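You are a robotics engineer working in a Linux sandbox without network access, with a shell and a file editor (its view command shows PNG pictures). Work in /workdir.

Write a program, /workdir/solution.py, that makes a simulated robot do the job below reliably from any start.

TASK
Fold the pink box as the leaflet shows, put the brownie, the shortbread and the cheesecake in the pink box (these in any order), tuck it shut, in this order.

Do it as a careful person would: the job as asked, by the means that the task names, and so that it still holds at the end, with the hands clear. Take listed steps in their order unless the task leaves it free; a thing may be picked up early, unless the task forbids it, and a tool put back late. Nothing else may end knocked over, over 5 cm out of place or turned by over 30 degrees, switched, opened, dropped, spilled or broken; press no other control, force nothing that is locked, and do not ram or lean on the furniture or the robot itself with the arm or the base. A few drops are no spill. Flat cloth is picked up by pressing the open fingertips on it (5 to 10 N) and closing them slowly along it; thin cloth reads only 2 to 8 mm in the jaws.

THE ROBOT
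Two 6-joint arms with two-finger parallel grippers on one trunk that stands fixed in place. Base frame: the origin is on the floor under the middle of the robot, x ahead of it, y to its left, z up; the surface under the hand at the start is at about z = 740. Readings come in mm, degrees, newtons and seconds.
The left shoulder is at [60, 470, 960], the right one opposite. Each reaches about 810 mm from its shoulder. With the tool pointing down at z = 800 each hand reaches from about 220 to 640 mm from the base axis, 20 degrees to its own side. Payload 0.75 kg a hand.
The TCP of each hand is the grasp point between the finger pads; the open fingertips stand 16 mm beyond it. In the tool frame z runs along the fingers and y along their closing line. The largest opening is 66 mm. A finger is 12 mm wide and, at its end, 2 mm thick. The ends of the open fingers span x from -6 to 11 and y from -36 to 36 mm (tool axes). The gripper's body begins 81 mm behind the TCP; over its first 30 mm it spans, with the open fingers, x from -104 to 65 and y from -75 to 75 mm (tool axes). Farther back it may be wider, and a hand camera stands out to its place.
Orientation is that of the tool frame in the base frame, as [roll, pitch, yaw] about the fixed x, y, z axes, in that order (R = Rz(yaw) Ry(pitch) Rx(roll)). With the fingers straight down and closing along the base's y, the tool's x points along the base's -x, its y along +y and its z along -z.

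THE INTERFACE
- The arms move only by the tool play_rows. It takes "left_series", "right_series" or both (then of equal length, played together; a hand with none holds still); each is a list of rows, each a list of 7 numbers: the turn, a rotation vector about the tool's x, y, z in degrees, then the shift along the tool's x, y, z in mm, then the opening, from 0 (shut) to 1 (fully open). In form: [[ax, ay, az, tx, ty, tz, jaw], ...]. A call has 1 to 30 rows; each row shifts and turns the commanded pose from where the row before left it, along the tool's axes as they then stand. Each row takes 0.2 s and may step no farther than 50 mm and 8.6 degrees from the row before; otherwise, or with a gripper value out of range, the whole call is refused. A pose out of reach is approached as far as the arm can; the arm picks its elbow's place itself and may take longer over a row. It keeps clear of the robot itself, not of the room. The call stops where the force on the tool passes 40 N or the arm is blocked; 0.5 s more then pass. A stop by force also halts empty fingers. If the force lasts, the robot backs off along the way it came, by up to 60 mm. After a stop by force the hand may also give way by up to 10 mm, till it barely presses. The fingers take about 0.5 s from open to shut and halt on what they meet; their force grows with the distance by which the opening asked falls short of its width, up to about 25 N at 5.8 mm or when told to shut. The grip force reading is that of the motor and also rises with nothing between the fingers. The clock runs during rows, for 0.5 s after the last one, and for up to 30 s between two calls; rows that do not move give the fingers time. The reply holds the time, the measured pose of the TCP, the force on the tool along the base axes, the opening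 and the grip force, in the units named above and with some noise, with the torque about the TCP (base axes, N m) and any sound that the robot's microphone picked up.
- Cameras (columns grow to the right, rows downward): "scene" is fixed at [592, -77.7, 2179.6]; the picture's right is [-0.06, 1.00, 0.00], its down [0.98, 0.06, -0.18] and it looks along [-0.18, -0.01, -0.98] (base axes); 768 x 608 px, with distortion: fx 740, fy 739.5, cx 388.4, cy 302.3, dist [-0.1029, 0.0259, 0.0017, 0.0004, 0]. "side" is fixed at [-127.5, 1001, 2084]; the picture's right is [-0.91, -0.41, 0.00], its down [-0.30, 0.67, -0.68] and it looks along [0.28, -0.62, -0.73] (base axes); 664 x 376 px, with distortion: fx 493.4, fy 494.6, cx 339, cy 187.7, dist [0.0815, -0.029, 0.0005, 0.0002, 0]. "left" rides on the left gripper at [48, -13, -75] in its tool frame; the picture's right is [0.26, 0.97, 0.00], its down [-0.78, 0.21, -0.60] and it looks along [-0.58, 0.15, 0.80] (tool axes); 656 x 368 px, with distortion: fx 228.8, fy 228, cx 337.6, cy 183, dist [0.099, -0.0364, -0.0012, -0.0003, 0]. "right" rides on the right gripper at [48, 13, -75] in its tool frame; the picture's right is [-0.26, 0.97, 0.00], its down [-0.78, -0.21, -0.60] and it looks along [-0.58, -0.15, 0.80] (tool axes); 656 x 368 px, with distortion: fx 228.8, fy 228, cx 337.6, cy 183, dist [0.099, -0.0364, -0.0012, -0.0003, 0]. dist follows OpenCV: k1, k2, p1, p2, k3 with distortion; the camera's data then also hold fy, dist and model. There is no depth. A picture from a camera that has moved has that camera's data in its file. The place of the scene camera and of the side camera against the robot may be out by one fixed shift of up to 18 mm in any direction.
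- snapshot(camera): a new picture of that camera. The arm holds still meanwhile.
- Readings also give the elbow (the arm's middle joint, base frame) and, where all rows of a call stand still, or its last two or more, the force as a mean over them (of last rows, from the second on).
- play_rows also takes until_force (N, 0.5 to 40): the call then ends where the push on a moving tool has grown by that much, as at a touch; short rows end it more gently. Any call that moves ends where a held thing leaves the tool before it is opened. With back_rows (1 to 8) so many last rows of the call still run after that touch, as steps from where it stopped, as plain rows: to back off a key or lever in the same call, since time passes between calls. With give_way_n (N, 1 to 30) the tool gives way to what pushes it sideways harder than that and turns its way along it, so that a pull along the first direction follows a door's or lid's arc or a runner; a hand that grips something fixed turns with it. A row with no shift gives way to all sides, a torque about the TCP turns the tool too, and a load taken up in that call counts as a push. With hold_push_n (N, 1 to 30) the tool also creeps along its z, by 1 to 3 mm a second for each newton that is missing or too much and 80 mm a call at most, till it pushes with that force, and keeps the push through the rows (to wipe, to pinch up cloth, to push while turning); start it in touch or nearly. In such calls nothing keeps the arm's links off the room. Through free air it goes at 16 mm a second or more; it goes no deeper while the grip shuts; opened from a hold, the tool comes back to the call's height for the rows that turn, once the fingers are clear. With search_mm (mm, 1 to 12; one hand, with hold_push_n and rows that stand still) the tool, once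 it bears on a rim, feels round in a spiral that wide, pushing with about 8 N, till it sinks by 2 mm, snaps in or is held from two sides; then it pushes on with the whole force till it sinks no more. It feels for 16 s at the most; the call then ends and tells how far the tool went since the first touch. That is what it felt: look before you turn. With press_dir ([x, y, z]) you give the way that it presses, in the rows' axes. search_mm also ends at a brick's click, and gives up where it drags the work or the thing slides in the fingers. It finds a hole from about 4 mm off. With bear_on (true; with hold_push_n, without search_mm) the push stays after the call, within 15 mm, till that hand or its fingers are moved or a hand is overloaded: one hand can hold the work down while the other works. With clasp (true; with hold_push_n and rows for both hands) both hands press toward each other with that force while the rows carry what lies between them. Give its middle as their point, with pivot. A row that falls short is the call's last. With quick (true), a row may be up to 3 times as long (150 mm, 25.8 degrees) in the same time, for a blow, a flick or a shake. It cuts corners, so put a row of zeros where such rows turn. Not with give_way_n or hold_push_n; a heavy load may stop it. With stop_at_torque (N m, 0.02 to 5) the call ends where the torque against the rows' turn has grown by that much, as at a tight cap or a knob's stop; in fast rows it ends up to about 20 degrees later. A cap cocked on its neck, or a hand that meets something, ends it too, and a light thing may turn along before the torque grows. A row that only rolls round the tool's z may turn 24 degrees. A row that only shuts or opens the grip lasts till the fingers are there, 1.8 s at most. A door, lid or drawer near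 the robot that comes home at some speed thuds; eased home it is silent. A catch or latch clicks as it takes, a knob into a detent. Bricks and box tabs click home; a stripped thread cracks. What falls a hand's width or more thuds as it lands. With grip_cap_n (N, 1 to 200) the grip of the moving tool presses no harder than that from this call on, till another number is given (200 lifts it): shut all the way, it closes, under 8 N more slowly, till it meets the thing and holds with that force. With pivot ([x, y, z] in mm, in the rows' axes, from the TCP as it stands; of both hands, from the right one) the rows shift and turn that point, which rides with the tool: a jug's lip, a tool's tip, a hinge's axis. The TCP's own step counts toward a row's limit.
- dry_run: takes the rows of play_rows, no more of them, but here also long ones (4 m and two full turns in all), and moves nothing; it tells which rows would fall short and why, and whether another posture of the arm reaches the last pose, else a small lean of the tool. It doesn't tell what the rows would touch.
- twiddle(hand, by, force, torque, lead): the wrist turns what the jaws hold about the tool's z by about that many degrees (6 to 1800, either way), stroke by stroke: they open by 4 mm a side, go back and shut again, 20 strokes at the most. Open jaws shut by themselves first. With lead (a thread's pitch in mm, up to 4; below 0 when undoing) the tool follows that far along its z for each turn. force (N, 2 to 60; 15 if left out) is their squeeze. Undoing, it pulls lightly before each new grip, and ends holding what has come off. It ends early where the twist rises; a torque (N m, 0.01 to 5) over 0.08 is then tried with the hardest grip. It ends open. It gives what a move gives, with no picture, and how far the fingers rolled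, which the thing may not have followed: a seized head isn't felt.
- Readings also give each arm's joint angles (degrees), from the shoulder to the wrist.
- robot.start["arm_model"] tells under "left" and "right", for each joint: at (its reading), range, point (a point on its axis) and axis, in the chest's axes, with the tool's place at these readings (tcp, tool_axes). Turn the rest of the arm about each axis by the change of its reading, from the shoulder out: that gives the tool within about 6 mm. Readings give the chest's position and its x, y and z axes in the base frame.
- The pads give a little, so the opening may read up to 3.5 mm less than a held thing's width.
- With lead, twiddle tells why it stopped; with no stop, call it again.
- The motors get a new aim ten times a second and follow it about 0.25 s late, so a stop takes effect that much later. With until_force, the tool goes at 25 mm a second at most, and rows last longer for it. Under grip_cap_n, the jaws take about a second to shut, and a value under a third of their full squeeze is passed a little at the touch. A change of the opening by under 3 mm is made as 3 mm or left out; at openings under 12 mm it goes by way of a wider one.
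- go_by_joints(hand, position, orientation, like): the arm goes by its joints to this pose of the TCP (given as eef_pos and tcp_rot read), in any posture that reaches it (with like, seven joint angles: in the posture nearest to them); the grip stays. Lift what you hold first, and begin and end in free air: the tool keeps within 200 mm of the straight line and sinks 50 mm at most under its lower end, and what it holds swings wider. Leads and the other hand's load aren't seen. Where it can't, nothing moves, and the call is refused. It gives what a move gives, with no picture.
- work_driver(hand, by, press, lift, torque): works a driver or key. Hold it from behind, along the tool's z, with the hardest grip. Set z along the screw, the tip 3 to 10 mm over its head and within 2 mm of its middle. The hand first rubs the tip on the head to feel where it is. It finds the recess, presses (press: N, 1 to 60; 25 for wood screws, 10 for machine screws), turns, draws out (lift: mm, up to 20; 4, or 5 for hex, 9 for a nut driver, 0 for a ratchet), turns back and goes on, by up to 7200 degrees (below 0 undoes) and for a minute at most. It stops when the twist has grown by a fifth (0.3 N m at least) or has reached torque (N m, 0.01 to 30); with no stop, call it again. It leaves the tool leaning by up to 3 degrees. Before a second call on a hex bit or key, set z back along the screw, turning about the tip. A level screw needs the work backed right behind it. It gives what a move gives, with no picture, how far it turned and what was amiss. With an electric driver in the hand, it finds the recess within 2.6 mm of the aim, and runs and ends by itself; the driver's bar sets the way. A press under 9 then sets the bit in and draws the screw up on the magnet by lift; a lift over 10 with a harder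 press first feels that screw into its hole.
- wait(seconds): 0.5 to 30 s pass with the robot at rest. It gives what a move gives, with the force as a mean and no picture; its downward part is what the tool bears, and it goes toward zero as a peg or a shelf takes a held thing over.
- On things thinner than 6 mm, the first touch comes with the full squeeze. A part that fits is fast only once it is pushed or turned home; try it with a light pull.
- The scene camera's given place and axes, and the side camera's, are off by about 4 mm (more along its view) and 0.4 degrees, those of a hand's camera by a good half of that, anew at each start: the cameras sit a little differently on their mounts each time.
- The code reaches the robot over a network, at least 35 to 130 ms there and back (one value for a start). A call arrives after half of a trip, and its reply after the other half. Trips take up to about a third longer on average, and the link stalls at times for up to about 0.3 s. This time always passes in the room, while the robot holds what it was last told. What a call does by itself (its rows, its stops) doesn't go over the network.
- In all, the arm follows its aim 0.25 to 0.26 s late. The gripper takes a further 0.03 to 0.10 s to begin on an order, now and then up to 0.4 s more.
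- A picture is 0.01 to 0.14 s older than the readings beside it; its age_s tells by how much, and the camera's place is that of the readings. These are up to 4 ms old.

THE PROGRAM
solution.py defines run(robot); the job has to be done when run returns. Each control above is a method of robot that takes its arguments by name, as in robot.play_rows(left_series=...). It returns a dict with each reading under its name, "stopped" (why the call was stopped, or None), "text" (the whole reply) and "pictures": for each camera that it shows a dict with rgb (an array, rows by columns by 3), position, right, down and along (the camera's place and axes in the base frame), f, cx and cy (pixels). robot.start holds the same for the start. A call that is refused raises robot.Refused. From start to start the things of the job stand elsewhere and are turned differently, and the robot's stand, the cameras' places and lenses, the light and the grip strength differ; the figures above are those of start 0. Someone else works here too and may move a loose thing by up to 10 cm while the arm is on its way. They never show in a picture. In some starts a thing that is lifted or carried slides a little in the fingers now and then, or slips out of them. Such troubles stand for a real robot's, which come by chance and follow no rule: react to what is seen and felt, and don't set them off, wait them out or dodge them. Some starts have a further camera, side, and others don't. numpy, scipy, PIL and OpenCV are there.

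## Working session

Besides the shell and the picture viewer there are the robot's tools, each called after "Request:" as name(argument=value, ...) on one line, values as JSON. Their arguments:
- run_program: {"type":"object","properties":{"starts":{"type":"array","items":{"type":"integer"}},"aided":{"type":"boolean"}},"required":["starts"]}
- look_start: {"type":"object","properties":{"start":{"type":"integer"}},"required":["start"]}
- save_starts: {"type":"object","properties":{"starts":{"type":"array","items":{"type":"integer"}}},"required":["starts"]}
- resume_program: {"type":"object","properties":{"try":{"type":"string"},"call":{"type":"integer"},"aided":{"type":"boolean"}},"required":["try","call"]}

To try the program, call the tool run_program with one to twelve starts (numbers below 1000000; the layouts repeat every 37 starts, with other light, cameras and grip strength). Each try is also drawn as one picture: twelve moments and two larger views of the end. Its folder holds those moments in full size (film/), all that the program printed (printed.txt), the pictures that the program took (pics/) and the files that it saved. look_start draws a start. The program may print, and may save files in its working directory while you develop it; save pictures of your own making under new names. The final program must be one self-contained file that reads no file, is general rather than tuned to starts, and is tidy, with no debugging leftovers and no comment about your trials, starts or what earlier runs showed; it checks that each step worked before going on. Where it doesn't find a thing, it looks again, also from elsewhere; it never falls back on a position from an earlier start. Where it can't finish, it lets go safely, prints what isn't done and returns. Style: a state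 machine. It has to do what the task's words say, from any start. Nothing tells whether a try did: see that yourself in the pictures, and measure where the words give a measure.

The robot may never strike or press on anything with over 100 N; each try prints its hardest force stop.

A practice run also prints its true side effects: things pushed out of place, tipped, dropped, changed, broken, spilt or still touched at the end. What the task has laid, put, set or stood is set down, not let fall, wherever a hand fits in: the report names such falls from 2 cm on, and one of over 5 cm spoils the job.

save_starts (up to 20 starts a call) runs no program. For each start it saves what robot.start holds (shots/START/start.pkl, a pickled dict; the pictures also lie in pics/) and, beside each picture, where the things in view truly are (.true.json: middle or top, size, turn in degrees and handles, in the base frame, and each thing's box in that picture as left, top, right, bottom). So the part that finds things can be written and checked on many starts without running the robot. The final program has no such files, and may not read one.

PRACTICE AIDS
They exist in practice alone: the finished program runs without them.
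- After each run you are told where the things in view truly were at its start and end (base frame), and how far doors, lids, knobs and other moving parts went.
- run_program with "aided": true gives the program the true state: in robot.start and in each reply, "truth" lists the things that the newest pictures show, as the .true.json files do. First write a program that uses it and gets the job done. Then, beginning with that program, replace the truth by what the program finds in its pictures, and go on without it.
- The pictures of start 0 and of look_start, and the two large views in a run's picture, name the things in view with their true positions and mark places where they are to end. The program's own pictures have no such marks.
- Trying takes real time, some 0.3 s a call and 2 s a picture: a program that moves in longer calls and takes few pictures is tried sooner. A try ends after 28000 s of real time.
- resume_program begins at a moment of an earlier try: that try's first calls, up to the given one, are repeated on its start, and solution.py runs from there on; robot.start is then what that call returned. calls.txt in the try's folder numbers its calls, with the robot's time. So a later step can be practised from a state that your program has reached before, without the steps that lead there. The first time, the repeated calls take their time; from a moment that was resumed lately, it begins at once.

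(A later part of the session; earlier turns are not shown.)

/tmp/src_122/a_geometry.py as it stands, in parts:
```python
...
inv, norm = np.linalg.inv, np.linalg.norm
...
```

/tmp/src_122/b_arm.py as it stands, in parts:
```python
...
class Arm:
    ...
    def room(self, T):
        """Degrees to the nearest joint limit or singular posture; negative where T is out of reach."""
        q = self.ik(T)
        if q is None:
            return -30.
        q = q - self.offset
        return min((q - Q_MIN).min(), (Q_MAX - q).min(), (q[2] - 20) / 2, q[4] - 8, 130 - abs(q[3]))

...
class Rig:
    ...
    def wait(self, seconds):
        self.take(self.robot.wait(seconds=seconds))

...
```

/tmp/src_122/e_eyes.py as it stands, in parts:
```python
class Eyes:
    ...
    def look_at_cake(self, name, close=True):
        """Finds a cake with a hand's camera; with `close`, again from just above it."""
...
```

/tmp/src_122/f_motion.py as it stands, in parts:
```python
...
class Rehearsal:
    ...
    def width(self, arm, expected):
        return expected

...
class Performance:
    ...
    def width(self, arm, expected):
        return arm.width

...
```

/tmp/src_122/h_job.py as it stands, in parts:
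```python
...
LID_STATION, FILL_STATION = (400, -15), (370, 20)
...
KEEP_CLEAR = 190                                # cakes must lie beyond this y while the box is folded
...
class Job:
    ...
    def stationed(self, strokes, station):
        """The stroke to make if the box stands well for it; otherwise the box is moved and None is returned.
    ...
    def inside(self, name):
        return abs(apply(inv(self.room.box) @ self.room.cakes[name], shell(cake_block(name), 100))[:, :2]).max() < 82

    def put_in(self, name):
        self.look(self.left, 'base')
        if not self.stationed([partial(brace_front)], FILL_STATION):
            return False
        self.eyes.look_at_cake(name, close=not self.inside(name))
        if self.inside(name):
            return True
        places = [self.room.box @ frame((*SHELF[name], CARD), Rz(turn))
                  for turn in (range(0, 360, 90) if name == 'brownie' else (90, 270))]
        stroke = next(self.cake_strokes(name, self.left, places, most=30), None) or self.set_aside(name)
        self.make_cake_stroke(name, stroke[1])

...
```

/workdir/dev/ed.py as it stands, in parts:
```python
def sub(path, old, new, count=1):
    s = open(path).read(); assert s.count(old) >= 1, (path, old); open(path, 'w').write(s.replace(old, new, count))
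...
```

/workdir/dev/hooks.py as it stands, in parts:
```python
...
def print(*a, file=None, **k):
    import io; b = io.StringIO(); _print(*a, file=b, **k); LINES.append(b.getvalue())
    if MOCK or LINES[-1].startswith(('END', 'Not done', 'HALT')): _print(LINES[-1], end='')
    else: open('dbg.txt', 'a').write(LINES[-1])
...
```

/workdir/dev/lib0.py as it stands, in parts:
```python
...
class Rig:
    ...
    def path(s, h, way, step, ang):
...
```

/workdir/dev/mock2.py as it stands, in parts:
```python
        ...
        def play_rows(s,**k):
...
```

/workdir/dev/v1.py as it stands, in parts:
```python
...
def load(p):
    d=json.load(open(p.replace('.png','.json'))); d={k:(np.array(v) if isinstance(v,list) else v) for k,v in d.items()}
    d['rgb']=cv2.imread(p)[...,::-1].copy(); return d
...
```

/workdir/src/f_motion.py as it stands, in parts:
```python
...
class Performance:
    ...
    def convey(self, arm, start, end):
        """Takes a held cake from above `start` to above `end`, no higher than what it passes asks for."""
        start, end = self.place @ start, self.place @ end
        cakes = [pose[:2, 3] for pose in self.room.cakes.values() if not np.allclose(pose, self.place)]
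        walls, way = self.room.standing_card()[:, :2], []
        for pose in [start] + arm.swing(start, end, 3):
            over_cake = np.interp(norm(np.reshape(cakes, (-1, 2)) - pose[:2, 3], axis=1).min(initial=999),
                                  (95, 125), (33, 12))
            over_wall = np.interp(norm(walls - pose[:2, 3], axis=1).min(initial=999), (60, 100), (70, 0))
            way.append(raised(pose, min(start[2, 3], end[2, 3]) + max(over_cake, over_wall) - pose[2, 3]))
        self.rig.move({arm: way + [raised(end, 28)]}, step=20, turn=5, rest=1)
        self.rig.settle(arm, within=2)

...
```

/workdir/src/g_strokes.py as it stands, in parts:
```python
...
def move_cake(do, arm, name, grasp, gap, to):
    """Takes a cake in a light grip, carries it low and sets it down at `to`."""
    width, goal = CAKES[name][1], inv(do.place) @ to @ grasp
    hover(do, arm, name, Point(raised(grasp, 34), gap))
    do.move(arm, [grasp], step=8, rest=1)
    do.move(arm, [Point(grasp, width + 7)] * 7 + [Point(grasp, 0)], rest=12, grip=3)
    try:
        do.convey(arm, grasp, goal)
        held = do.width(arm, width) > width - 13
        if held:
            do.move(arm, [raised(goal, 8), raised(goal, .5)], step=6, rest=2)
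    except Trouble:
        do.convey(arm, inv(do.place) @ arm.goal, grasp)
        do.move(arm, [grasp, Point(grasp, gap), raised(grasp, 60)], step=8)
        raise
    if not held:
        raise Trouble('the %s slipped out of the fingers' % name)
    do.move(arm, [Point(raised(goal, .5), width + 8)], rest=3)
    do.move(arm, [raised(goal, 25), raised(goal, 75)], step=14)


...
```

Request:
resume_program(try="122_start715", call=926, aided=true)

```text
start 715: the program ran to its end; ended at 2499 s after 21 calls; force stops 0; side effects: brownie is still touched; picture: runs/125_start715/film.png
truly, at the start (base frame, mm): pink box middle [339.0, -192.0, 741.0], turned -179.0 degrees; brownie middle [465.0, 46.0, 751.0], turned -111.0 degrees; pink box inside top [339.0, -194.0, 743.0], turned -179.0 degrees; shortbread middle [286.0, 167.0, 749.0], turned 174.0 degrees; cheesecake middle [300.0, 61.0, 751.0], turned 176.0 degrees; pink box inner wall middle [336.0, -13.0, 741.0], turned to 0.0 degrees (shut 90.0, open 0.0); pink box wall top middle [337.0, -41.0, 741.0], turned to -0.0 degrees (shut 90.0, open 0.0); pink box front wall middle [337.0, -70.0, 741.0], turned to -0.0 degrees (shut 90.0, open 0.0); pink box left front ear middle [454.0, -68.0, 741.0], turned to -0.0 degrees (shut 90.0, open 0.0); pink box right side middle [222.0, -194.0, 741.0], turned to 0.0 degrees (shut 90.0, open 0.0); pink box right front ear middle [220.0, -72.0, 741.0], turned to -0.0 degrees (shut 90.0, open 0.0); pink box left side middle [456.0, -190.0, 741.0], turned to 0.0 degrees (shut 90.0, open 0.0); pink box back wall middle [341.0, -315.0, 741.0], turned to -0.0 degrees (shut 90.0, open 0.0); pink box right back ear middle [224.0, -316.0, 741.0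], turned to 0.0 degrees (shut 90.0, open 0.0); pink box left back ear middle [458.0, -312.0, 741.0], turned to 0.0 degrees (shut 90.0, open 0.0); pink box lid middle [343.0, -432.0, 741.0], turned to 0.0 degrees (shut 90.0, open 0.0)
truly, at the end (base frame, mm): pink box middle [373.0, 23.0, 741.0], turned 180.0 degrees; brownie middle [375.0, 5.0, 816.0], turned -94.0 degrees; pink box inside top [373.0, 22.0, 743.0], turned 180.0 degrees; shortbread middle [334.0, 55.0, 752.0], turned -1.0 degrees; cheesecake middle [410.0, 55.0, 754.0], turned -1.0 degrees; pink box left side middle [465.0, 23.0, 767.0], turned to 89.3 degrees (shut 90.0, open 0.0); pink box wall top middle [374.0, 117.0, 793.0], turned to 87.1 degrees (shut 90.0, open 0.0); pink box right side middle [281.0, 24.0, 767.0], turned to 89.0 degrees (shut 90.0, open 0.0); pink box left back ear middle [436.0, -71.0, 767.0], turned to 88.7 degrees (shut 90.0, open 0.0); pink box inner wall middle [374.0, 113.0, 768.0], turned to 92.1 degrees (shut 90.0, open 0.0); pink box right back ear middle [309.0, -70.0, 767.0], turned to 88.9 degrees (shut 90.0, open 0.0); pink box front wall middle [374.0, 120.0, 767.0], turned to 89.4 degrees (shut 90.0, open 0.0); pink box back wall middle [372.0, -95.0, 755.0], turned to 32.9 degrees (shut 90.0, open 0.0); pink box lid middle [371.0, -194.0, 817.0], turned to -1.4 degrees (shut 90.0, open 0.0); pink box left lid wing middle [457.0, -187.0, 836.0], turned to 94.1 degrees (shut 90.0, open 0.0); pink box right lid wing middle [286.0, -186.0, 836.0], turned to 93.4 degrees (shut 90.0, open 0.0)
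truly, parts that move: pink box inner wall turns from 90 (shut) to 0 (open) degrees: 0 at the start, 0 to 92.1 on the way, 92.1 at the end; pink box wall top turns from 90 (shut) to 0 (open) degrees: -0 at the start, -0 to 87.1 on the way, 87.1 at the end; pink box front wall turns from 90 (shut) to 0 (open) degrees: -0 at the start, -0 to 89.4 on the way, 89.4 at the end; pink box left front ear turns from 90 (shut) to 0 (open) degrees: -0 at the start, -0 to 89.6 on the way, 89.6 at the end; pink box right side turns from 90 (shut) to 0 (open) degrees: 0 at the start, 0 to 89 on the way, 89 at the end; pink box right front ear turns from 90 (shut) to 0 (open) degrees: -0 at the start, -0 to -0 on the way, -0 at the end; pink box left side turns from 90 (shut) to 0 (open) degrees: 0 at the start, 0 to 89.3 on the way, 89.3 at the end; pink box back wall turns from 90 (shut) to 0 (open) degrees: -0 at the start, -0 to 32.9 on the way, 32.9 at the end
start 2487.6 [524.6, 207.2, 755.0] 47.7 None [('pink box', [373.0, 23.0, 741.0], 180.0), ('brownie', [524.0, 207.0, 751.0], -93.0)]
scene None None None None [('pink box', [373.0, 23.0, 741.0], 180.0), ('brownie', [524.0, 207.0, 751.0], -93.0)]
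go 2489.8 [518.0, 210.8, 819.6] 43.3 None [('pink box', [373.0, 23.0, 741.0], 180.0), ('brownie', [517.0, 210.0, 804.0], -93.0)]
scene None None None None [('pink box', [373.0, 23.0, 741.0], 180.0), ('brownie', [517.0, 210.0, 804.0], -93.0)]
go 2491.2 [499.1, 175.7, 823.3] 43.4 None [('pink box', [373.0, 23.0, 741.0], 180.0), ('brownie', [498.0, 176.0, 808.0], -93.0)]
scene None None None None [('pink box', [373.0, 23.0, 741.0], 180.0), ('brownie', [498.0, 176.0, 808.0], -93.0)]
go 2492.8 [472.5, 141.7, 823.3] 43.4 None [('pink box', [373.0, 23.0, 741.0], 180.0), ('brownie', [472.0, 143.0, 808.0], -93.0)]
scene None None None None [('pink box', [373.0, 23.0, 741.0], 180.0), ('brownie', [472.0, 143.0, 808.0], -93.0)]
go 2494.3 [447.9, 107.3, 830.0] 43.4 None [('pink box', [373.0, 23.0, 741.0], 180.0), ('brownie', [448.0, 109.0, 815.0], -93.0)]
scene None None None None [('pink box', [373.0, 23.0, 741.0], 180.0), ('brownie', [448.0, 109.0, 815.0], -93.0)]
go 2495.8 [422.9, 70.9, 832.8] 43.4 None [('pink box', [373.0, 23.0, 741.0], 180.0), ('brownie', [423.0, 74.0, 818.0], -94.0)]
scene None None None None [('pink box', [373.0, 23.0, 741.0], 180.0), ('brownie', [423.0, 74.0, 818.0], -94.0)]
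go 2497.3 [398.7, 36.6, 832.0] 43.4 None [('pink box', [373.0, 23.0, 741.0], 180.0), ('brownie', [399.0, 40.0, 817.0], -94.0)]
scene None None None None [('pink box', [373.0, 23.0, 741.0], 180.0), ('brownie', [399.0, 40.0, 817.0], -94.0)]
go 2499.0 [374.5, 1.3, 830.8] 43.4 None [('pink box', [373.0, 23.0, 741.0], 180.0), ('brownie', [375.0, 5.0, 816.0], -94.0)]
scene None None None None [('pink box', [373.0, 23.0, 741.0], 180.0), ('brownie', [375.0, 5.0, 816.0], -94.0)]
```

```bash
cd /workdir && cp /tmp/final_c.py solution.py; cat runs/125_start715/printed.txt
```

```text
start 2487.6 [524.6, 207.2, 755.0] 47.7 None [('pink box', [373.0, 23.0, 741.0], 180.0), ('brownie', [524.0, 207.0, 751.0], -93.0)]
scene None None None None [('pink box', [373.0, 23.0, 741.0], 180.0), ('brownie', [524.0, 207.0, 751.0], -93.0)]
go 2489.8 [518.0, 210.8, 819.6] 43.3 None [('pink box', [373.0, 23.0, 741.0], 180.0), ('brownie', [517.0, 210.0, 804.0], -93.0)]
scene None None None None [('pink box', [373.0, 23.0, 741.0], 180.0), ('brownie', [517.0, 210.0, 804.0], -93.0)]
go 2491.2 [499.1, 175.7, 823.3] 43.4 None [('pink box', [373.0, 23.0, 741.0], 180.0), ('brownie', [498.0, 176.0, 808.0], -93.0)]
scene None None None None [('pink box', [373.0, 23.0, 741.0], 180.0), ('brownie', [498.0, 176.0, 808.0], -93.0)]
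go 2492.8 [472.5, 141.7, 823.3] 43.4 None [('pink box', [373.0, 23.0, 741.0], 180.0), ('brownie', [472.0, 143.0, 808.0], -93.0)]
scene None None None None [('pink box', [373.0, 23.0, 741.0], 180.0), ('brownie', [472.0, 143.0, 808.0], -93.0)]
go 2494.3 [447.9, 107.3, 830.0] 43.4 None [('pink box', [373.0, 23.0, 741.0], 180.0), ('brownie', [448.0, 109.0, 815.0], -93.0)]
scene None None None None [('pink box', [373.0, 23.0, 741.0], 180.0), ('brownie', [448.0, 109.0, 815.0], -93.0)]
go 2495.8 [422.9, 70.9, 832.8] 43.4 None [('pink box', [373.0, 23.0, 741.0], 180.0), ('brownie', [423.0, 74.0, 818.0], -94.0)]
scene None None None None [('pink box', [373.0, 23.0, 741.0], 180.0), ('brownie', [423.0, 74.0, 818.0], -94.0)]
go 2497.3 [398.7, 36.6, 832.0] 43.4 None [('pink box', [373.0, 23.0, 741.0], 180.0), ('brownie', [399.0, 40.0, 817.0], -94.0)]
scene None None None None [('pink box', [373.0, 23.0, 741.0], 180.0), ('brownie', [399.0, 40.0, 817.0], -94.0)]
go 2499.0 [374.5, 1.3, 830.8] 43.4 None [('pink box', [373.0, 23.0, 741.0], 180.0), ('brownie', [375.0, 5.0, 816.0], -94.0)]
scene None None None None [('pink box', [373.0, 23.0, 741.0], 180.0), ('brownie', [375.0, 5.0, 816.0], -94.0)]
```

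```bash
cd /workdir && cat > /tmp/slides.py <<'E'
import pickle,glob,numpy as np,re,sys
rows=[]
for f in sorted(glob.glob('/workdir/runs/*_start*/dyn.pkl')):
    run=int(f.split('/')[-2].split('_')[0])
    if run<85: continue
    try: d=pickle.load(open(f,'rb'))
    except Exception as e: continue
    for c in ('brownie','shortbread','cheesecake'):
        seg=[]
        for r in d:
            t=r['truth'].get(c); a=r['arms']['left']
            if t is None or 'centre' not in t: 
                continue
            p=np.array(t['centre']); q=np.array(a['pos'])
            if np.linalg.norm((p-q)[:2])<30 and abs(p[2]-q[2])<35 and a['gap']==0:
                seg.append((r['n'],q[2]-p[2],a['w'],p[2],t.get('tilt',0),a['gf']))
            elif seg:
                s=np.array(seg); seg=[]
                if s[:,3].max()>758:
                    rows.append((f.split('/')[-2],c,int(s[0,0]),s[0,1],s[:,1].max()-s[0,1],s[0,2],s[:,2].min()-s[0,2],s[:,4].max(),s[0,5]))
print(len(rows))
sl=np.array([r[4] for r in rows]); print(np.histogram(sl,[-5,1,2,3,4,6,8,10,12,15,30]))
for r in sorted(rows,key=lambda r:-r[4])[:45]: print(r[0],r[1],r[2],*['%.1f'%x for x in r[3:]])
E
python3 /tmp/slides.py; grep -c "slipped" runs/*/printed.txt | grep -v ":0" | tail -30
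```

```text
464
(array([317,  81,  29,  13,  15,   7,   2,   0,   0,   0]), array([-5,  1,  2,  3,  4,  6,  8, 10, 12, 15, 30]))
096_start97 brownie 893 11.3 8.6 43.2 -0.3 1.0 3.6
088_start52 cheesecake 111 8.7 8.1 36.7 0.0 3.0 3.1
114_start510 cheesecake 968 14.0 7.6 35.0 -0.4 2.0 4.4
114_start607 cheesecake 954 8.6 6.5 35.9 0.0 2.0 3.4
101_start72 cheesecake 71 5.4 6.4 39.7 -4.3 1.0 2.2
120_start503 cheesecake 96 18.6 6.4 36.3 -1.3 1.0 3.9
120_start501 brownie 72 5.4 6.3 44.2 0.0 2.0 2.6
105_start123 cheesecake 954 5.9 6.2 37.2 -1.2 2.0 2.7
105_start125 shortbread 1012 13.9 6.0 34.2 0.0 1.0 2.9
101_start136 shortbread 1048 16.5 5.9 35.1 0.0 2.0 3.1
101_start69 cheesecake 1499 10.2 5.9 36.0 0.0 0.0 4.3
088_start54 brownie 52 11.5 5.7 43.2 -0.3 1.0 4.1
091_start89 shortbread 54 14.3 5.2 34.2 -0.6 1.0 3.4
096_start96 brownie 999 13.1 5.1 44.2 0.0 1.0 2.2
114_start533 cheesecake 113 8.3 4.8 36.7 0.0 1.0 3.0
114_start607 cheesecake 119 8.4 4.8 37.2 0.0 1.0 2.3
096_start96 cheesecake 931 8.1 4.5 38.4 0.0 1.0 1.7
101_start136 brownie 1082 14.8 4.4 44.2 0.0 1.0 2.9
088_start53 cheesecake 931 6.4 4.4 36.2 -0.4 1.0 3.3
120_start506 brownie 1140 14.9 4.3 42.2 0.0 2.0 4.4
102_start136 brownie 994 11.4 4.2 44.2 0.0 1.0 2.7
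096_start98 brownie 1146 12.3 4.1 41.6 0.0 1.0 4.3
102_start78 cheesecake 946 9.0 4.1 35.3 -0.3 1.0 4.7
114_start519 brownie 977 5.8 4.0 41.7 0.0 1.0 4.6
120_start505 brownie 1143 10.3 3.9 41.9 0.0 0.0 4.0
102_start73 shortbread 75 11.1 3.9 34.1 0.0 3.0 3.7
105_start111 shortbread 1064 7.3 3.8 35.1 0.0 2.0 2.7
101_start90 cheesecake 1180 10.5 3.8 36.6 -0.3 1.0 3.1
101_start91 brownie 1429 9.0 3.7 43.7 -0.3 1.0 3.0
120_start500 cheesecake 984 6.0 3.6 35.7 0.0 2.0 3.6
088_start53 shortbread 964 9.1 3.4 34.5 0.0 0.0 2.9
101_start71 cheesecake 1078 8.8 3.3 36.2 0.0 1.0 3.6
101_start69 brownie 96 23.7 3.3 42.1 0.0 1.0 4.0
102_start69 brownie 93 21.3 3.2 44.5 0.0 1.0 2.5
088_start50 shortbread 90 13.7 3.2 35.3 0.0 1.0 2.7
120_start506 cheesecake 1071 11.2 3.1 35.5 0.0 2.0 4.4
096_start99 shortbread 70 12.9 3.0 35.5 0.0 1.0 2.6
088_start50 shortbread 1014 13.0 2.8 32.3 0.0 1.0 4.2
102_start73 brownie 1031 9.5 2.8 42.2 0.0 1.0 4.1
102_start87 shortbread 91 9.0 2.8 34.6 -0.3 1.0 3.5
120_start501 shortbread 54 8.4 2.6 34.1 0.0 1.0 3.3
088_start54 cheesecake 1012 14.7 2.6 34.2 0.0 1.0 4.8
088_start54 brownie 1079 11.1 2.5 44.1 0.0 1.0 2.4
101_start73 brownie 1592 8.4 2.5 42.8 0.0 1.0 4.2
114_start239 brownie 1103 11.0 2.5 44.6 0.0 1.0 2.2
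runs/106_start238/printed.txt:1
runs/106_start246/printed.txt:2
runs/122_start715/printed.txt:1
```

```bash
cd /workdir && cat > solution.py <<'E'
import numpy as np
def show(r, tag):
    print(tag, r.get('time_s'), r.get('left_eef_pos'), r.get('left_grip_width'), r.get('left_gripper_force'), r.get('stopped'), [(t['name'], t['centre'], t.get('yaw')) for t in r.get('truth', []) if t['name'] in ('brownie',)])
def run(robot):
    s = robot.start
    show(s, 'start')
    for k in range(5):
        show(robot.wait(seconds=.5), 'wait')
    for k in range(3):
        show(robot.play_rows(left_series=[[0]*7]*2), 'rows')
    for k in range(3):
        show(robot.play_rows(left_series=[[0,0,0,0,0,-20,0]]*2), 'up')
E
python3 - <<'E'
import pickle,glob,numpy as np
W={'brownie':50,'shortbread':40,'cheesecake':42}
out=[]
for f in sorted(glob.glob('/workdir/runs/1[01-2]*_start*/dyn.pkl')):
    try: d=pickle.load(open(f,'rb'))
    except Exception: continue
    for c in W:
        prev=False
        for i,r in enumerate(d[:-1]):
            t=r['truth'].get(c); a=r['arms']['left']
            ok=False
            if t is not None and 'centre' in t:
                p=np.array(t['centre']); q=np.array(a['pos'])
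                ok=np.linalg.norm((p-q)[:2])<30 and abs(p[2]-q[2])<35 and a['gap']==0 and a['w']>20
            if ok and not prev:
                b=d[i+1]['arms']['left']
                out.append((a['w']-b['w'],f.split('/')[-2],c,r['n'],a['w']-W[c],a['gf'],b['gf'],r['t']-d[i-1]['t']))
            prev=ok
out.sort(reverse=True)
print(len(out))
for o in out[:14]: print(o)
A=np.array([o[4:] for o in out]); print(np.percentile(A,[0,5,25,50,75,95,100],axis=0))
E
```

```text
301
(50.0, '105_start123', 'cheesecake', 932, 8.0, 2.3, 25.6, 9.800000000000182)
(27.000000000000004, '105_start123', 'shortbread', 72, -4.799999999999997, 2.8, 0.0, 5.599999999999994)
(17.700000000000003, '102_start136', 'brownie', 87, -5.799999999999997, 2.7, 0.0, 5.400000000000006)
(16.499999999999996, '101_start90', 'cheesecake', 1154, -5.700000000000003, 2.9, 0.0, 5.399999999999636)
(4.300000000000004, '101_start72', 'cheesecake', 71, -2.299999999999997, 2.2, 4.1, 5.699999999999989)
(1.6000000000000014, '120_start501', 'shortbread', 1003, -5.5, 3.2, 5.8, 5.800000000000182)
(1.2999999999999972, '120_start503', 'cheesecake', 96, -5.700000000000003, 3.9, 4.7, 5.400000000000006)
(1.2000000000000028, '105_start123', 'cheesecake', 954, -4.799999999999997, 2.7, 3.4, 5.599999999999909)
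(0.6000000000000014, '101_start75', 'cheesecake', 855, -2.5, 1.7, 1.0, 5.600000000000364)
(0.3999999999999986, '114_start510', 'cheesecake', 968, -7.0, 4.4, 4.0, 5.599999999999909)
(0.3999999999999986, '114_start31', 'cheesecake', 933, -4.399999999999999, 2.8, 1.9, 5.400000000000091)
(0.3999999999999986, '101_start70', 'cheesecake', 53, -4.899999999999999, 3.0, 2.4, 5.6000000000000085)
(0.30000000000000426, '114_start532', 'brownie', 73, -6.299999999999997, 3.1, 3.3, 5.600000000000023)
(0.30000000000000426, '102_start87', 'shortbread', 91, -5.399999999999999, 3.5, 3.6, 5.599999999999994)
[[-8.4  1.   0.   5.2]
 [-7.5  1.8  1.7  5.3]
 [-6.3  2.6  2.4  5.4]
 [-5.8  3.2  3.1  5.5]
 [-5.4  3.9  3.7  5.6]
 [-4.1  4.7  4.6  6. ]
 [ 8.   5.5 25.6  9.8]]
```

Request:
resume_program(try="122_start715", call=926, aided=true)

```text
start 715: the program ran to its end; ended at 2500 s after 11 calls; force stops 0; side effects: brownie is still touched; picture: runs/126_start715/film.png
truly, at the start (base frame, mm): pink box middle [339.0, -192.0, 741.0], turned -179.0 degrees; brownie middle [465.0, 46.0, 751.0], turned -111.0 degrees; pink box inside top [339.0, -194.0, 743.0], turned -179.0 degrees; shortbread middle [286.0, 167.0, 749.0], turned 174.0 degrees; cheesecake middle [300.0, 61.0, 751.0], turned 176.0 degrees; pink box inner wall middle [336.0, -13.0, 741.0], turned to 0.0 degrees (shut 90.0, open 0.0); pink box wall top middle [337.0, -41.0, 741.0], turned to -0.0 degrees (shut 90.0, open 0.0); pink box front wall middle [337.0, -70.0, 741.0], turned to -0.0 degrees (shut 90.0, open 0.0); pink box left front ear middle [454.0, -68.0, 741.0], turned to -0.0 degrees (shut 90.0, open 0.0); pink box right side middle [222.0, -194.0, 741.0], turned to 0.0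 degrees (shut 90.0, open 0.0); pink box right front ear middle [220.0, -72.0, 741.0], turned to -0.0 degrees (shut 90.0, open 0.0); pink box left side middle [456.0, -190.0, 741.0], turned to 0.0 degrees (shut 90.0, open 0.0); pink box back wall middle [341.0, -315.0, 741.0], turned to -0.0 degrees (shut 90.0, open 0.0); pink box right back ear middle [224.0, -316.0, 741.0], turned to 0.0 degrees (shut 90.0, open 0.0); pink box left back ear middle [458.0, -312.0, 741.0], turned to 0.0 degrees (shut 90.0, open 0.0); pink box lid middle [343.0, -432.0, 741.0], turned to 0.0 degrees (shut 90.0, open 0.0)
truly, at the end (base frame, mm): pink box middle [373.0, 23.0, 741.0], turned 180.0 degrees; brownie middle [512.0, 211.0, 853.0], turned -93.0 degrees; pink box inside top [373.0, 22.0, 743.0], turned 180.0 degrees; shortbread middle [334.0, 55.0, 752.0], turned -1.0 degrees; cheesecake middle [410.0, 55.0, 754.0], turned -1.0 degrees; pink box wall top middle [374.0, 117.0, 793.0], turned to 87.1 degrees (shut 90.0, open 0.0); pink box front wall middle [374.0, 120.0, 767.0], turned to 89.4 degrees (shut 90.0, open 0.0); pink box inner wall middle [374.0, 113.0, 768.0], turned to 92.1 degrees (shut 90.0, open 0.0); pink box left side middle [465.0, 23.0, 767.0], turned to 89.3 degrees (shut 90.0, open 0.0); pink box lid flap middle [371.0, -271.0, 886.0], turned to 62.6 degrees (shut 90.0, open 0.0); pink box left back ear middle [436.0, -71.0, 767.0], turned to 88.7 degrees (shut 90.0, open 0.0); pink box right side middle [281.0, 24.0, 767.0], turned to 89.0 degrees (shut 90.0, open 0.0); pink box right lid wing middle [286.0, -186.0, 836.0], turned to 93.4 degrees (shut 90.0, open 0.0); pink box back wall middle [372.0, -95.0, 755.0], turned to 32.9 degrees (shut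 90.0, open 0.0); pink box lid middle [371.0, -194.0, 817.0], turned to -1.4 degrees (shut 90.0, open 0.0); pink box right back ear middle [309.0, -70.0, 767.0], turned to 88.9 degrees (shut 90.0, open 0.0)
truly, parts that move: pink box inner wall turns from 90 (shut) to 0 (open) degrees: 0 at the start, 0 to 92.1 on the way, 92.1 at the end; pink box wall top turns from 90 (shut) to 0 (open) degrees: -0 at the start, -0 to 87.1 on the way, 87.1 at the end; pink box front wall turns from 90 (shut) to 0 (open) degrees: -0 at the start, -0 to 89.4 on the way, 89.4 at the end; pink box left front ear turns from 90 (shut) to 0 (open) degrees: -0 at the start, -0 to -0 on the way, -0 at the end; pink box right side turns from 90 (shut) to 0 (open) degrees: 0 at the start, 0 to 89 on the way, 89 at the end; pink box right front ear turns from 90 (shut) to 0 (open) degrees: -0 at the start, -0 to -0 on the way, -0 at the end; pink box left side turns from 90 (shut) to 0 (open) degrees: 0 at the start, 0 to 89.3 on the way, 89.3 at the end; pink box back wall turns from 90 (shut) to 0 (open) degrees: -0 at the start, -0 to 32.9 on the way, 32.9 at the end
start 2487.6 [524.6, 207.2, 755.0] 47.7 1.8 None [('brownie', [524.0, 207.0, 751.0], -93.0)]
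wait 2488.7 [524.6, 207.2, 755.0] 46.9 9.6 None [('brownie', [524.0, 207.0, 751.0], -93.0)]
wait 2489.8 [523.5, 208.0, 755.4] 42.0 4.7 None [('brownie', [523.0, 208.0, 751.0], -93.0)]
wait 2491.0 [523.5, 208.0, 755.3] 41.7 4.7 None [('brownie', [523.0, 208.0, 751.0], -93.0)]
wait 2492.1 [523.6, 208.0, 755.3] 41.7 4.4 None [('brownie', [523.0, 208.0, 751.0], -93.0)]
wait 2493.2 [523.6, 208.0, 755.3] 41.7 5.1 None [('brownie', [523.0, 208.0, 751.0], -93.0)]
rows 2494.3 [523.6, 208.0, 755.3] 41.7 4.5 None [('brownie', [523.0, 208.0, 751.0], -93.0)]
rows 2495.3 [523.7, 208.0, 755.3] 41.7 4.2 None [('brownie', [523.0, 208.0, 751.0], -93.0)]
rows 2496.4 [523.7, 208.0, 755.3] 41.7 4.5 None [('brownie', [523.0, 208.0, 751.0], -93.0)]
up 2497.6 [519.1, 210.7, 781.5] 41.7 4.4 None [('brownie', [518.0, 210.0, 777.0], -93.0)]
up 2498.7 [516.0, 212.7, 818.4] 41.7 4.6 None [('brownie', [515.0, 212.0, 814.0], -93.0)]
up 2499.8 [513.9, 211.3, 857.5] 41.7 4.1 None [('brownie', [513.0, 211.0, 853.0], -93.0)]
```

```bash
cd /workdir && cp /tmp/final_c.py solution.py; cat runs/126_start715/printed.txt
```

```text
start 2487.6 [524.6, 207.2, 755.0] 47.7 1.8 None [('brownie', [524.0, 207.0, 751.0], -93.0)]
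wait 2488.7 [524.6, 207.2, 755.0] 46.9 9.6 None [('brownie', [524.0, 207.0, 751.0], -93.0)]
wait 2489.8 [523.5, 208.0, 755.4] 42.0 4.7 None [('brownie', [523.0, 208.0, 751.0], -93.0)]
wait 2491.0 [523.5, 208.0, 755.3] 41.7 4.7 None [('brownie', [523.0, 208.0, 751.0], -93.0)]
wait 2492.1 [523.6, 208.0, 755.3] 41.7 4.4 None [('brownie', [523.0, 208.0, 751.0], -93.0)]
wait 2493.2 [523.6, 208.0, 755.3] 41.7 5.1 None [('brownie', [523.0, 208.0, 751.0], -93.0)]
rows 2494.3 [523.6, 208.0, 755.3] 41.7 4.5 None [('brownie', [523.0, 208.0, 751.0], -93.0)]
rows 2495.3 [523.7, 208.0, 755.3] 41.7 4.2 None [('brownie', [523.0, 208.0, 751.0], -93.0)]
rows 2496.4 [523.7, 208.0, 755.3] 41.7 4.5 None [('brownie', [523.0, 208.0, 751.0], -93.0)]
up 2497.6 [519.1, 210.7, 781.5] 41.7 4.4 None [('brownie', [518.0, 210.0, 777.0], -93.0)]
up 2498.7 [516.0, 212.7, 818.4] 41.7 4.6 None [('brownie', [515.0, 212.0, 814.0], -93.0)]
up 2499.8 [513.9, 211.3, 857.5] 41.7 4.1 None [('brownie', [513.0, 211.0, 853.0], -93.0)]
```

```bash
cd /workdir && cat dev/build.sh dev/ed.py; ls dev; cat dev/hook*.py | head -220
```

```text
#!/bin/bash
# build.sh "RESUME=..;UNTIL=..;SEE=.." extra files
cd /workdir; { cat src/*.py | sed 's/^    return frame((x, y, foot), Rz(turn)) if score/    view.score = score\n&/; s/^        if found > max(50, .6 \* due)/        self.fit, self.astray = fit, astray\n&/'; cat dev/hooks.py; echo "RESUME = UNTIL = None; SEE = 2; VISITS = 99"; echo "$1"; shift; for f in "$@"; do cat dev/$f; done; } > solution.py; python3 -m py_compile solution.py
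def sub(path, old, new, count=1):
    s = open(path).read(); assert s.count(old) >= 1, (path, old); open(path, 'w').write(s.replace(old, new, count))
def cut(path, a, b, new):
    s = open(path).read(); i = s.index(a); j = s.index(b, i) if b else len(s); open(path, 'w').write(s[:i] + new + s[j:])
A, B, C, D, T, E, F, G, H, K = ['/workdir/src/%s.py' % n for n in 'a_geometry b_arm c_box d_sight d_tfit e_eyes f_motion g_strokes h_job'.split()] + ['/workdir/dev/hooks.py']
a1.py
a2.py
a3.py
a4.py
base.py
box.py
build.sh
c1.py
cam.py
ck1.py
cl.py
coll.py
cs.py
cs2.py
cs3.py
devtools.py
dq.py
dr.py
dy.py
e1.py
e10.py
e2.py
e3.py
e4.py
e5.py
e6.py
e7.py
e8.py
e9.py
ed.py
endm.py
f1.py
f10.py
f11.py
f12.py
f13.py
f14.py
f15.py
f16.py
f17.py
f18.py
f19.py
f2.py
f20.py
f21.py
f22.py
f3.py
f4.py
f5.py
f6.py
f7.py
f8.py
f9.py
flat.py
fz.py
g1.py
g2.py
g3.py
g4.py
g5.py
g6.py
geo.py
h1.py
h2.py
h3.py
h4.py
hooks.py
kin.py
kinlib.py
lay.py
lg.py
lib0.py
lk.py
mall.sh
med.py
mk.py
mk.sh
mock.py
mock2.py
mont.py
ob.py
opt.py
p1.py
pr.py
r1.py
r2.py
rect.py
rig.py
rim.py
s1.py
s2.py
s3.py
s4.py
s5.py
s6.py
s7.py
s8.py
sh.py
stn.py
sy.py
t1.py
t2.py
tk.py
tmpflat.py
top.py
tr.py
v1.py
v2.py
v3.py
v4.py
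v5.py
v6.py
v7.py
vis0.py
w1.py
w2.py
x1.py
x2.py
x3.py
xf.py
xp.py
zm.py


# ==== development hooks
import pickle, os, time, sys, gzip, traceback
_print = print; LINES = []
def print(*a, file=None, **k):
    import io; b = io.StringIO(); _print(*a, file=b, **k); LINES.append(b.getvalue())
    if MOCK or LINES[-1].startswith(('END', 'Not done', 'HALT')): _print(LINES[-1], end='')
    else: open('dbg.txt', 'a').write(LINES[-1])
MOCK = False; LASTV = []
np.set_printoptions(precision=1, suppress=True, linewidth=220)
TN = {'far side': 'left side', 'near side': 'right side', 'front': 'front wall', 'rim': 'wall top', 'inner': 'inner wall', 'back': 'back wall', 'lid': 'lid', 'flap': 'lid flap', 'far wing': 'left lid wing', 'near wing': 'right lid wing', 'far front ear': 'left front ear', 'far back ear': 'left back ear', 'near front ear': 'right front ear', 'near back ear': 'right back ear'}
SH = dict(zip(TN, 'FS NS FW RIM IW BW LID FL fw nw ffe fbe nfe nbe'.split()))
class Spy:
    def __init__(s, robot):
        s._r = robot; s.start = robot.start; s.Refused = robot.Refused; s.n = 0; s.truth = {}; s.fresh = {}; s.t = 0; s.log = []; s.dyn = []; s.rig = None; s.note(robot.start)
    def note(s, r):
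        s.t = r.get('time_s', s.t)
        if r.get('truth'): s.fresh = {t['name']: t for t in r['truth']}; s.truth.update(s.fresh)
    def __getattr__(s, name):
        f = getattr(s._r, name)
        def call(**kw):
            r = f(**kw); s.n += 1; s.note(r)
            extra = [l for l in r['text'].split('\n') if l and not l.startswith(('time_s', 'left_', 'right_', 'chest', 'left joints allow', 'right joints allow', 'taken', 'stops so far')) and 'left the tool' not in l]
            if extra: print('   !!', s.n, [e[:140] for e in extra])
            if name == 'snapshot': s.pic = r['pictures'][kw['camera']]
            elif s.rig: s.dyn.append(dict(n=s.n, t=s.t, truth=dict(s.fresh), arms={a.name: dict(goal=a.goal, force=a.aim.point.force, gap=a.aim.point.gap, motors=a.aim.motors, lead=a.aim.lead, bias=a.bias, offset=a.offset, pos=r[a.name+'_eef_pos'], rot=r[a.name+'_tcp_rot'], F=r[a.name+'_force'], w=r[a.name+'_grip_width'], gf=r[a.name+'_gripper_force']) for a in s.rig.arms}))
            return r
        return call
def true_state(T, angles, F=None):
    """T: all that was ever told; F: what the newest pictures show"""
    F = F if F and 'pink box' in F else T
    A = dict(angles); A.update({n: T['pink box '+t]['now'] for n, t in TN.items() if 'pink box '+t in T})
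    b = F['pink box']; x0 = np.array([*b['centre'][:2], b['yaw']-90.])
    if 'pink box back wall' not in F and 'pink box lid' in F and A['back'] > 3:
        p = apply(inv(on_table(*x0)), F['pink box lid']['pivot']); A['back'] = heading([-p[0]-96.6, p[2]-1.5])
    U = unfolded(A); M, P = [np.zeros(3)], [b['centre']]
    for n, t in TN.items():
        if 'pink box '+t in F and 'ear' not in n and 'wing' not in n and (PANELS[n].parent == 'base' or 'pink box '+TN[PANELS[n].parent] in F):
            M.append(apply(U[n], PANELS[n].pivot)); P.append(F['pink box '+t]['pivot'])
    M, P = np.array(M), np.array(P, float)
    x = least_squares(lambda x: np.r_[(apply(on_table(*x), M)-P)[:, :2].ravel(), x[2]-x0[2]], x0).x
    return on_table(*x), A
def show(A): return ' '.join('%s=%.0f' % (SH[n], a) for n, a in A.items() if abs(a) > .9)
def packed(pic): return {**pic, 'rgb': cv2.imencode('.png', pic['rgb'])[1]}
_view = Rig.view
def view(self, arm=None):
    v = _view(self, arm); v.record = dict(n=self.robot.n, pic=packed(self.robot.pic), pose=v.pose, arm=arm and arm.name, q=arm and arm.q); LASTV[:] = [v]; return v
Rig.view = view
_perform = Job.perform
def perform(self, stroke, place, cake=None):
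    f = getattr(stroke, 'func', stroke); k = getattr(stroke, 'keywords', {}); spy = self.rig.robot
    print('  >', spy.n, '%.0fs' % spy.t, f.__name__, *[getattr(getattr(v, 'func', v), '__name__', None) or getattr(v, 'name', None) or (place_of(v).round() if n == 'to' else v) for n, v in k.items() if n not in ('grasp', 'hook')], 'margin %.0f' % self.rehearse(stroke, place, cake).margin)
    _perform(self, stroke, place, cake)
Job.perform = perform
_calibrate = calibrate
def calibrate(arms, sightings, box):
    B = _calibrate(arms, sightings, box); job = JOB[0]; spy = job.rig.robot
    print('  cal', [sum(s[0].arm is a for s in sightings) for a in arms], *[a.offset for a in arms])
    spy.log.append(dict(kind='cal', views=[s[0].record for s in sightings], box0=box, box=B, truth=dict(spy.truth)))
    if spy.truth: job.delta = (B-true_state(spy.truth, job.room.angles, spy.fresh)[0])[:3, 3]; print('  delta', job.delta)
    return B
_look_at_cake = Eyes.look_at_cake
def look_at_cake(self, name, close=True):
    _look_at_cake(self, name, close); spy = self.rig.robot
    if name in spy.truth:
        t = spy.truth[name]; e = place_of(self.room.cakes[name])-[*(t['centre'][:2]+JOB[0].delta[:2]), t['yaw']]; e[2] = wrap(e[2], 90 if name == 'brownie' else 180)
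        print('    cake', name, t['centre'], t['tilt'], 'err', e)
Eyes.look_at_cake = look_at_cake
_find_cake = find_cake
def find_cake(view, name, centre, reach, *a, **k):
    c = _find_cake(view, name, centre, reach, *a, **k); spy = JOB[0].rig.robot
    if max(reach) > 10: spy.log.append(dict(kind='cake' if max(reach) > 50 else 'sees', views=[view.record], name=name, centre=centre, found=c, truth=dict(spy.truth), delta=JOB[0].delta))
    return c
_sees = Performance.sees
def sees(self, arm, name):
    if MOCK: return True
    ok = _sees(self, arm, name); spy = self.rig.robot; t = spy.truth.get(name)
    print('    sees', spy.n, name, ok, '%.2f' % LASTV[0].score, 'true', t and np.array(t['centre'])+JOB[0].delta*(1, 1, 0)-self.place[:3, 3]-CAKES[name][2]/2*Z)
    return ok
_convey = Performance.convey
def convey(self, arm, start, end):
    w = arm.width; _convey(self, arm, start, end); print('    width', w, arm.width)
Performance.convey = convey
Performance.sees = sees
JOB = []
def save(job, name):
    eyes = {k: v for k, v in job.eyes.__dict__.items() if k not in ('rig', 'room', 'table', 'fit', 'astray')}
    pickle.dump(dict(n=job.rig.robot.n, arms=[{**a.__dict__, 'aim': (a.aim.motors, tuple(a.aim.point), a.aim.lead)} for a in job.rig.arms], room=job.room.__dict__, eyes=eyes, table=job.eyes.table and {**job.eyes.table.record, 'pose': job.eyes.table.pose}, clicks=job.rig.clicks, locked=job.locked, state=job.state, visits=job.visits, strokes=job.strokes, delta=job.delta, truth=job.rig.robot.truth), open(name, 'wb'))
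def unpacked(record, arms=()):
    v = View({**record['pic'], 'rgb': cv2.imdecode(record['pic']['rgb'], 1)}, next((a for a in arms if a.name == record['arm']), None)); v.pose = record['pose']; v.q = record['q']; v.record = record; return v
def restore(job, path):
    d = pickle.load(open(path, 'rb')); spy = job.rig.robot; spy.n = d['n']; spy.truth = {**d['truth'], **spy.truth}
    for a, s in zip(job.rig.arms, d['arms']): a.__dict__.update(s); a.aim = Aim(s['aim'][0], Point(*s['aim'][1]), s['aim'][2])
    job.rig.clicks = d.get('clicks', 0); job.locked = d.get('locked', False); job.room.__dict__.update(d['room']); job.eyes.__dict__.update(d['eyes']); job.eyes.table = unpacked(d['table']); job.state, job.visits, job.strokes, job.delta = {'raise the first side wall': 'lay the blank straight'}.get(d['state'], d['state']), d['visits'], d['strokes'], d['delta']
class Halt(BaseException): pass
def run(robot):
    spy = Spy(robot)
    if RESUME: spy.start = {**spy.start, 'pictures': pickle.load(open('/workdir/shots/0/start.pkl', 'rb'))['pictures']}
    job = Job(spy); spy.rig = job.rig; JOB[:] = [job]; job.delta = np.zeros(3); t0 = time.time()
    if RESUME: restore(job, '/workdir/runs/'+RESUME)
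    def hooked(name, f):
        def state():
            if name == UNTIL or job.visits[name] > VISITS: save(job, 'ck_end.pkl'); print('HALT call', spy.n); raise Halt
            job.visits[name] -= 1
            if job.eyes.table: save(job, 'ck_%d.pkl' % spy.n)
            job.visits[name] += 1
            return f()
        return state
    job.states = {n: hooked(n, f) for n, f in job.states.items()}
    try: globals().get('experiment', Job.run)(job)
    except Halt: pass
    except Exception as e: print('END crash', repr(e)[:200], [(f.name, f.lineno) for f in traceback.extract_tb(e.__traceback__)][-4:])
    finally:
        pickle.dump(spy.log, open('log.pkl', 'wb')); pickle.dump(spy.dyn, open('dyn.pkl', 'wb')); print('END', job.state, 'troubles', sum(l.startswith('Trouble') for l in LINES), 'visits', *job.visits.values(), 'calls', spy.n, 'sim %.0f real %.0f cpu %.0f' % (spy.t, time.time()-t0, time.process_time()))
def observe(self, views, name):
    spy = self.rig.robot; job = JOB[0]; room = self.room; rec = dict(kind='look', views=[v.record for v in views], name=name, box0=room.box, angles0=dict(room.angles), expected=dict(room.expected), delta=job.delta, state=job.state); ok = True
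    if spy.truth:
        F = dict(spy.fresh); rec['scene'] = self.rig.view().record; T = dict(spy.truth); F.update(spy.fresh)
        B, A = true_state(T, room.shapes()[0], F); B = frame(job.delta*(1, 1, 0))@B; rec.update(box=B, angles=A, truth=T, fresh=list(F))
    spy.log.append(rec); q = ''
    if SEE:
        ok = _observe(self, views, name); rec.update(box1=room.box, angles1=dict(room.angles)); f, d = map(sum, self.fit.support(self.fit.x)); q = 'q%.2f/%d%s' % (f/max(d, 1), d, '' if ok else ' NOFIT')
    sums = lambda A: {**A, 'inner': A['inner']+A['rim'], 'rim': 0}
    S = A if spy.truth else room.angles; changed = {n: a for n, a in S.items() if abs(a-getattr(job, 'last', {}).get(n, 0)) > 2.5 or n == name}; job.last = dict(S)
    if spy.truth and SEE:
        e = place_of(inv(B)@room.box); bad = show({n: sums(room.angles)[n]-a for n, a in sums(A).items() if abs(sums(room.angles)[n]-a) > 4})
        q = 'ERR %s %s %s' % (e, bad, q) if bad or norm(e[:2]) > 4.5 or abs(e[2]) > 1.2 or not ok else ''
    print('    look', spy.n, name, place_of(B if spy.truth else room.box).round(), ' '.join('%s=%.0f' % (SH[n], a) for n, a in changed.items()), q)
    if spy.truth and SEE < 2: room.box = B; room.angles = {n: a*(abs(a) > 1.5) for n, a in A.items()}; room.expected = {}; return True
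    return ok
_observe = getattr(Eyes, 'observe', None); Eyes.observe = observe

_stays = Eyes.stays_down
def stays_down(self, arm, name):
    if MOCK: return True
    fits = []; fb = fit_box; globals()['fit_box'] = lambda *a: (fits.append(fb(*a)), fits[-1])[1]
    try: ok = _stays(self, arm, name)
    finally: globals()['fit_box'] = fb
    spy = self.rig.robot; f, d = map(sum, fits[0].support(fits[0].x)); z = spy.fresh.get('pink box', {}).get('centre')
    spy.log.append(dict(kind='down', views=[LASTV[0].record], free=LASTV[0].free > .5, name=name, box0=self.room.box, angles0=dict(self.room.angles), truth=dict(spy.fresh)))
    print('    down', spy.n, name, ok, '%.2f/%d' % (f / max(d, 1), d), place_of(inv(self.room.box) @ on_table(*fits[0].x[:3])).round(), z); return ok
Eyes.stays_down = stays_down
```

```bash
cd /workdir && python3 - <<'E'
import sys; sys.path.insert(0,'dev')
from ed import *
sub(G, """rest=12, grip=3)
    try:""", """rest=12, grip=3)
    for _ in range(4):                                       # in a light grip the fingers are slow to take hold
        if do.width(arm, 0) > width - 4:
            do.wait(1)
    try:""")
sub(F, "(60, 100), (70, 0))", "(60, 105), (80, 0))")
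sub(H, """        if not self.stationed([partial(brace_front)], FILL_STATION):
            return False
        self.eyes.look_at_cake(name, close=not self.inside(name))
        if self.inside(name):
            return True
""", """        self.eyes.look_at_cake(name, close=not self.inside(name))
        if self.inside(name):
            return True
        in_the_way = self.room.cakes[name][1, 3] < KEEP_CLEAR - 15
        if not in_the_way and not self.stationed([partial(brace_front)], FILL_STATION):
            return False
""")
E
sed -n '/def put_in/,/make_cake_stroke/p' src/h_job.py; dev/build.sh "SEE=2"
```

```text
    def put_in(self, name):
        self.look(self.left, 'base')
        self.eyes.look_at_cake(name, close=not self.inside(name))
        if self.inside(name):
            return True
        in_the_way = self.room.cakes[name][1, 3] < KEEP_CLEAR - 15
        if not in_the_way and not self.stationed([partial(brace_front)], FILL_STATION):
            return False
        places = [self.room.box @ frame((*SHELF[name], CARD), Rz(turn))
                  for turn in (range(0, 360, 90) if name == 'brownie' else (90, 270))]
        stroke = next(self.cake_strokes(name, self.left, places, most=30), None) or self.set_aside(name)
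        self.make_cake_stroke(name, stroke[1])
```

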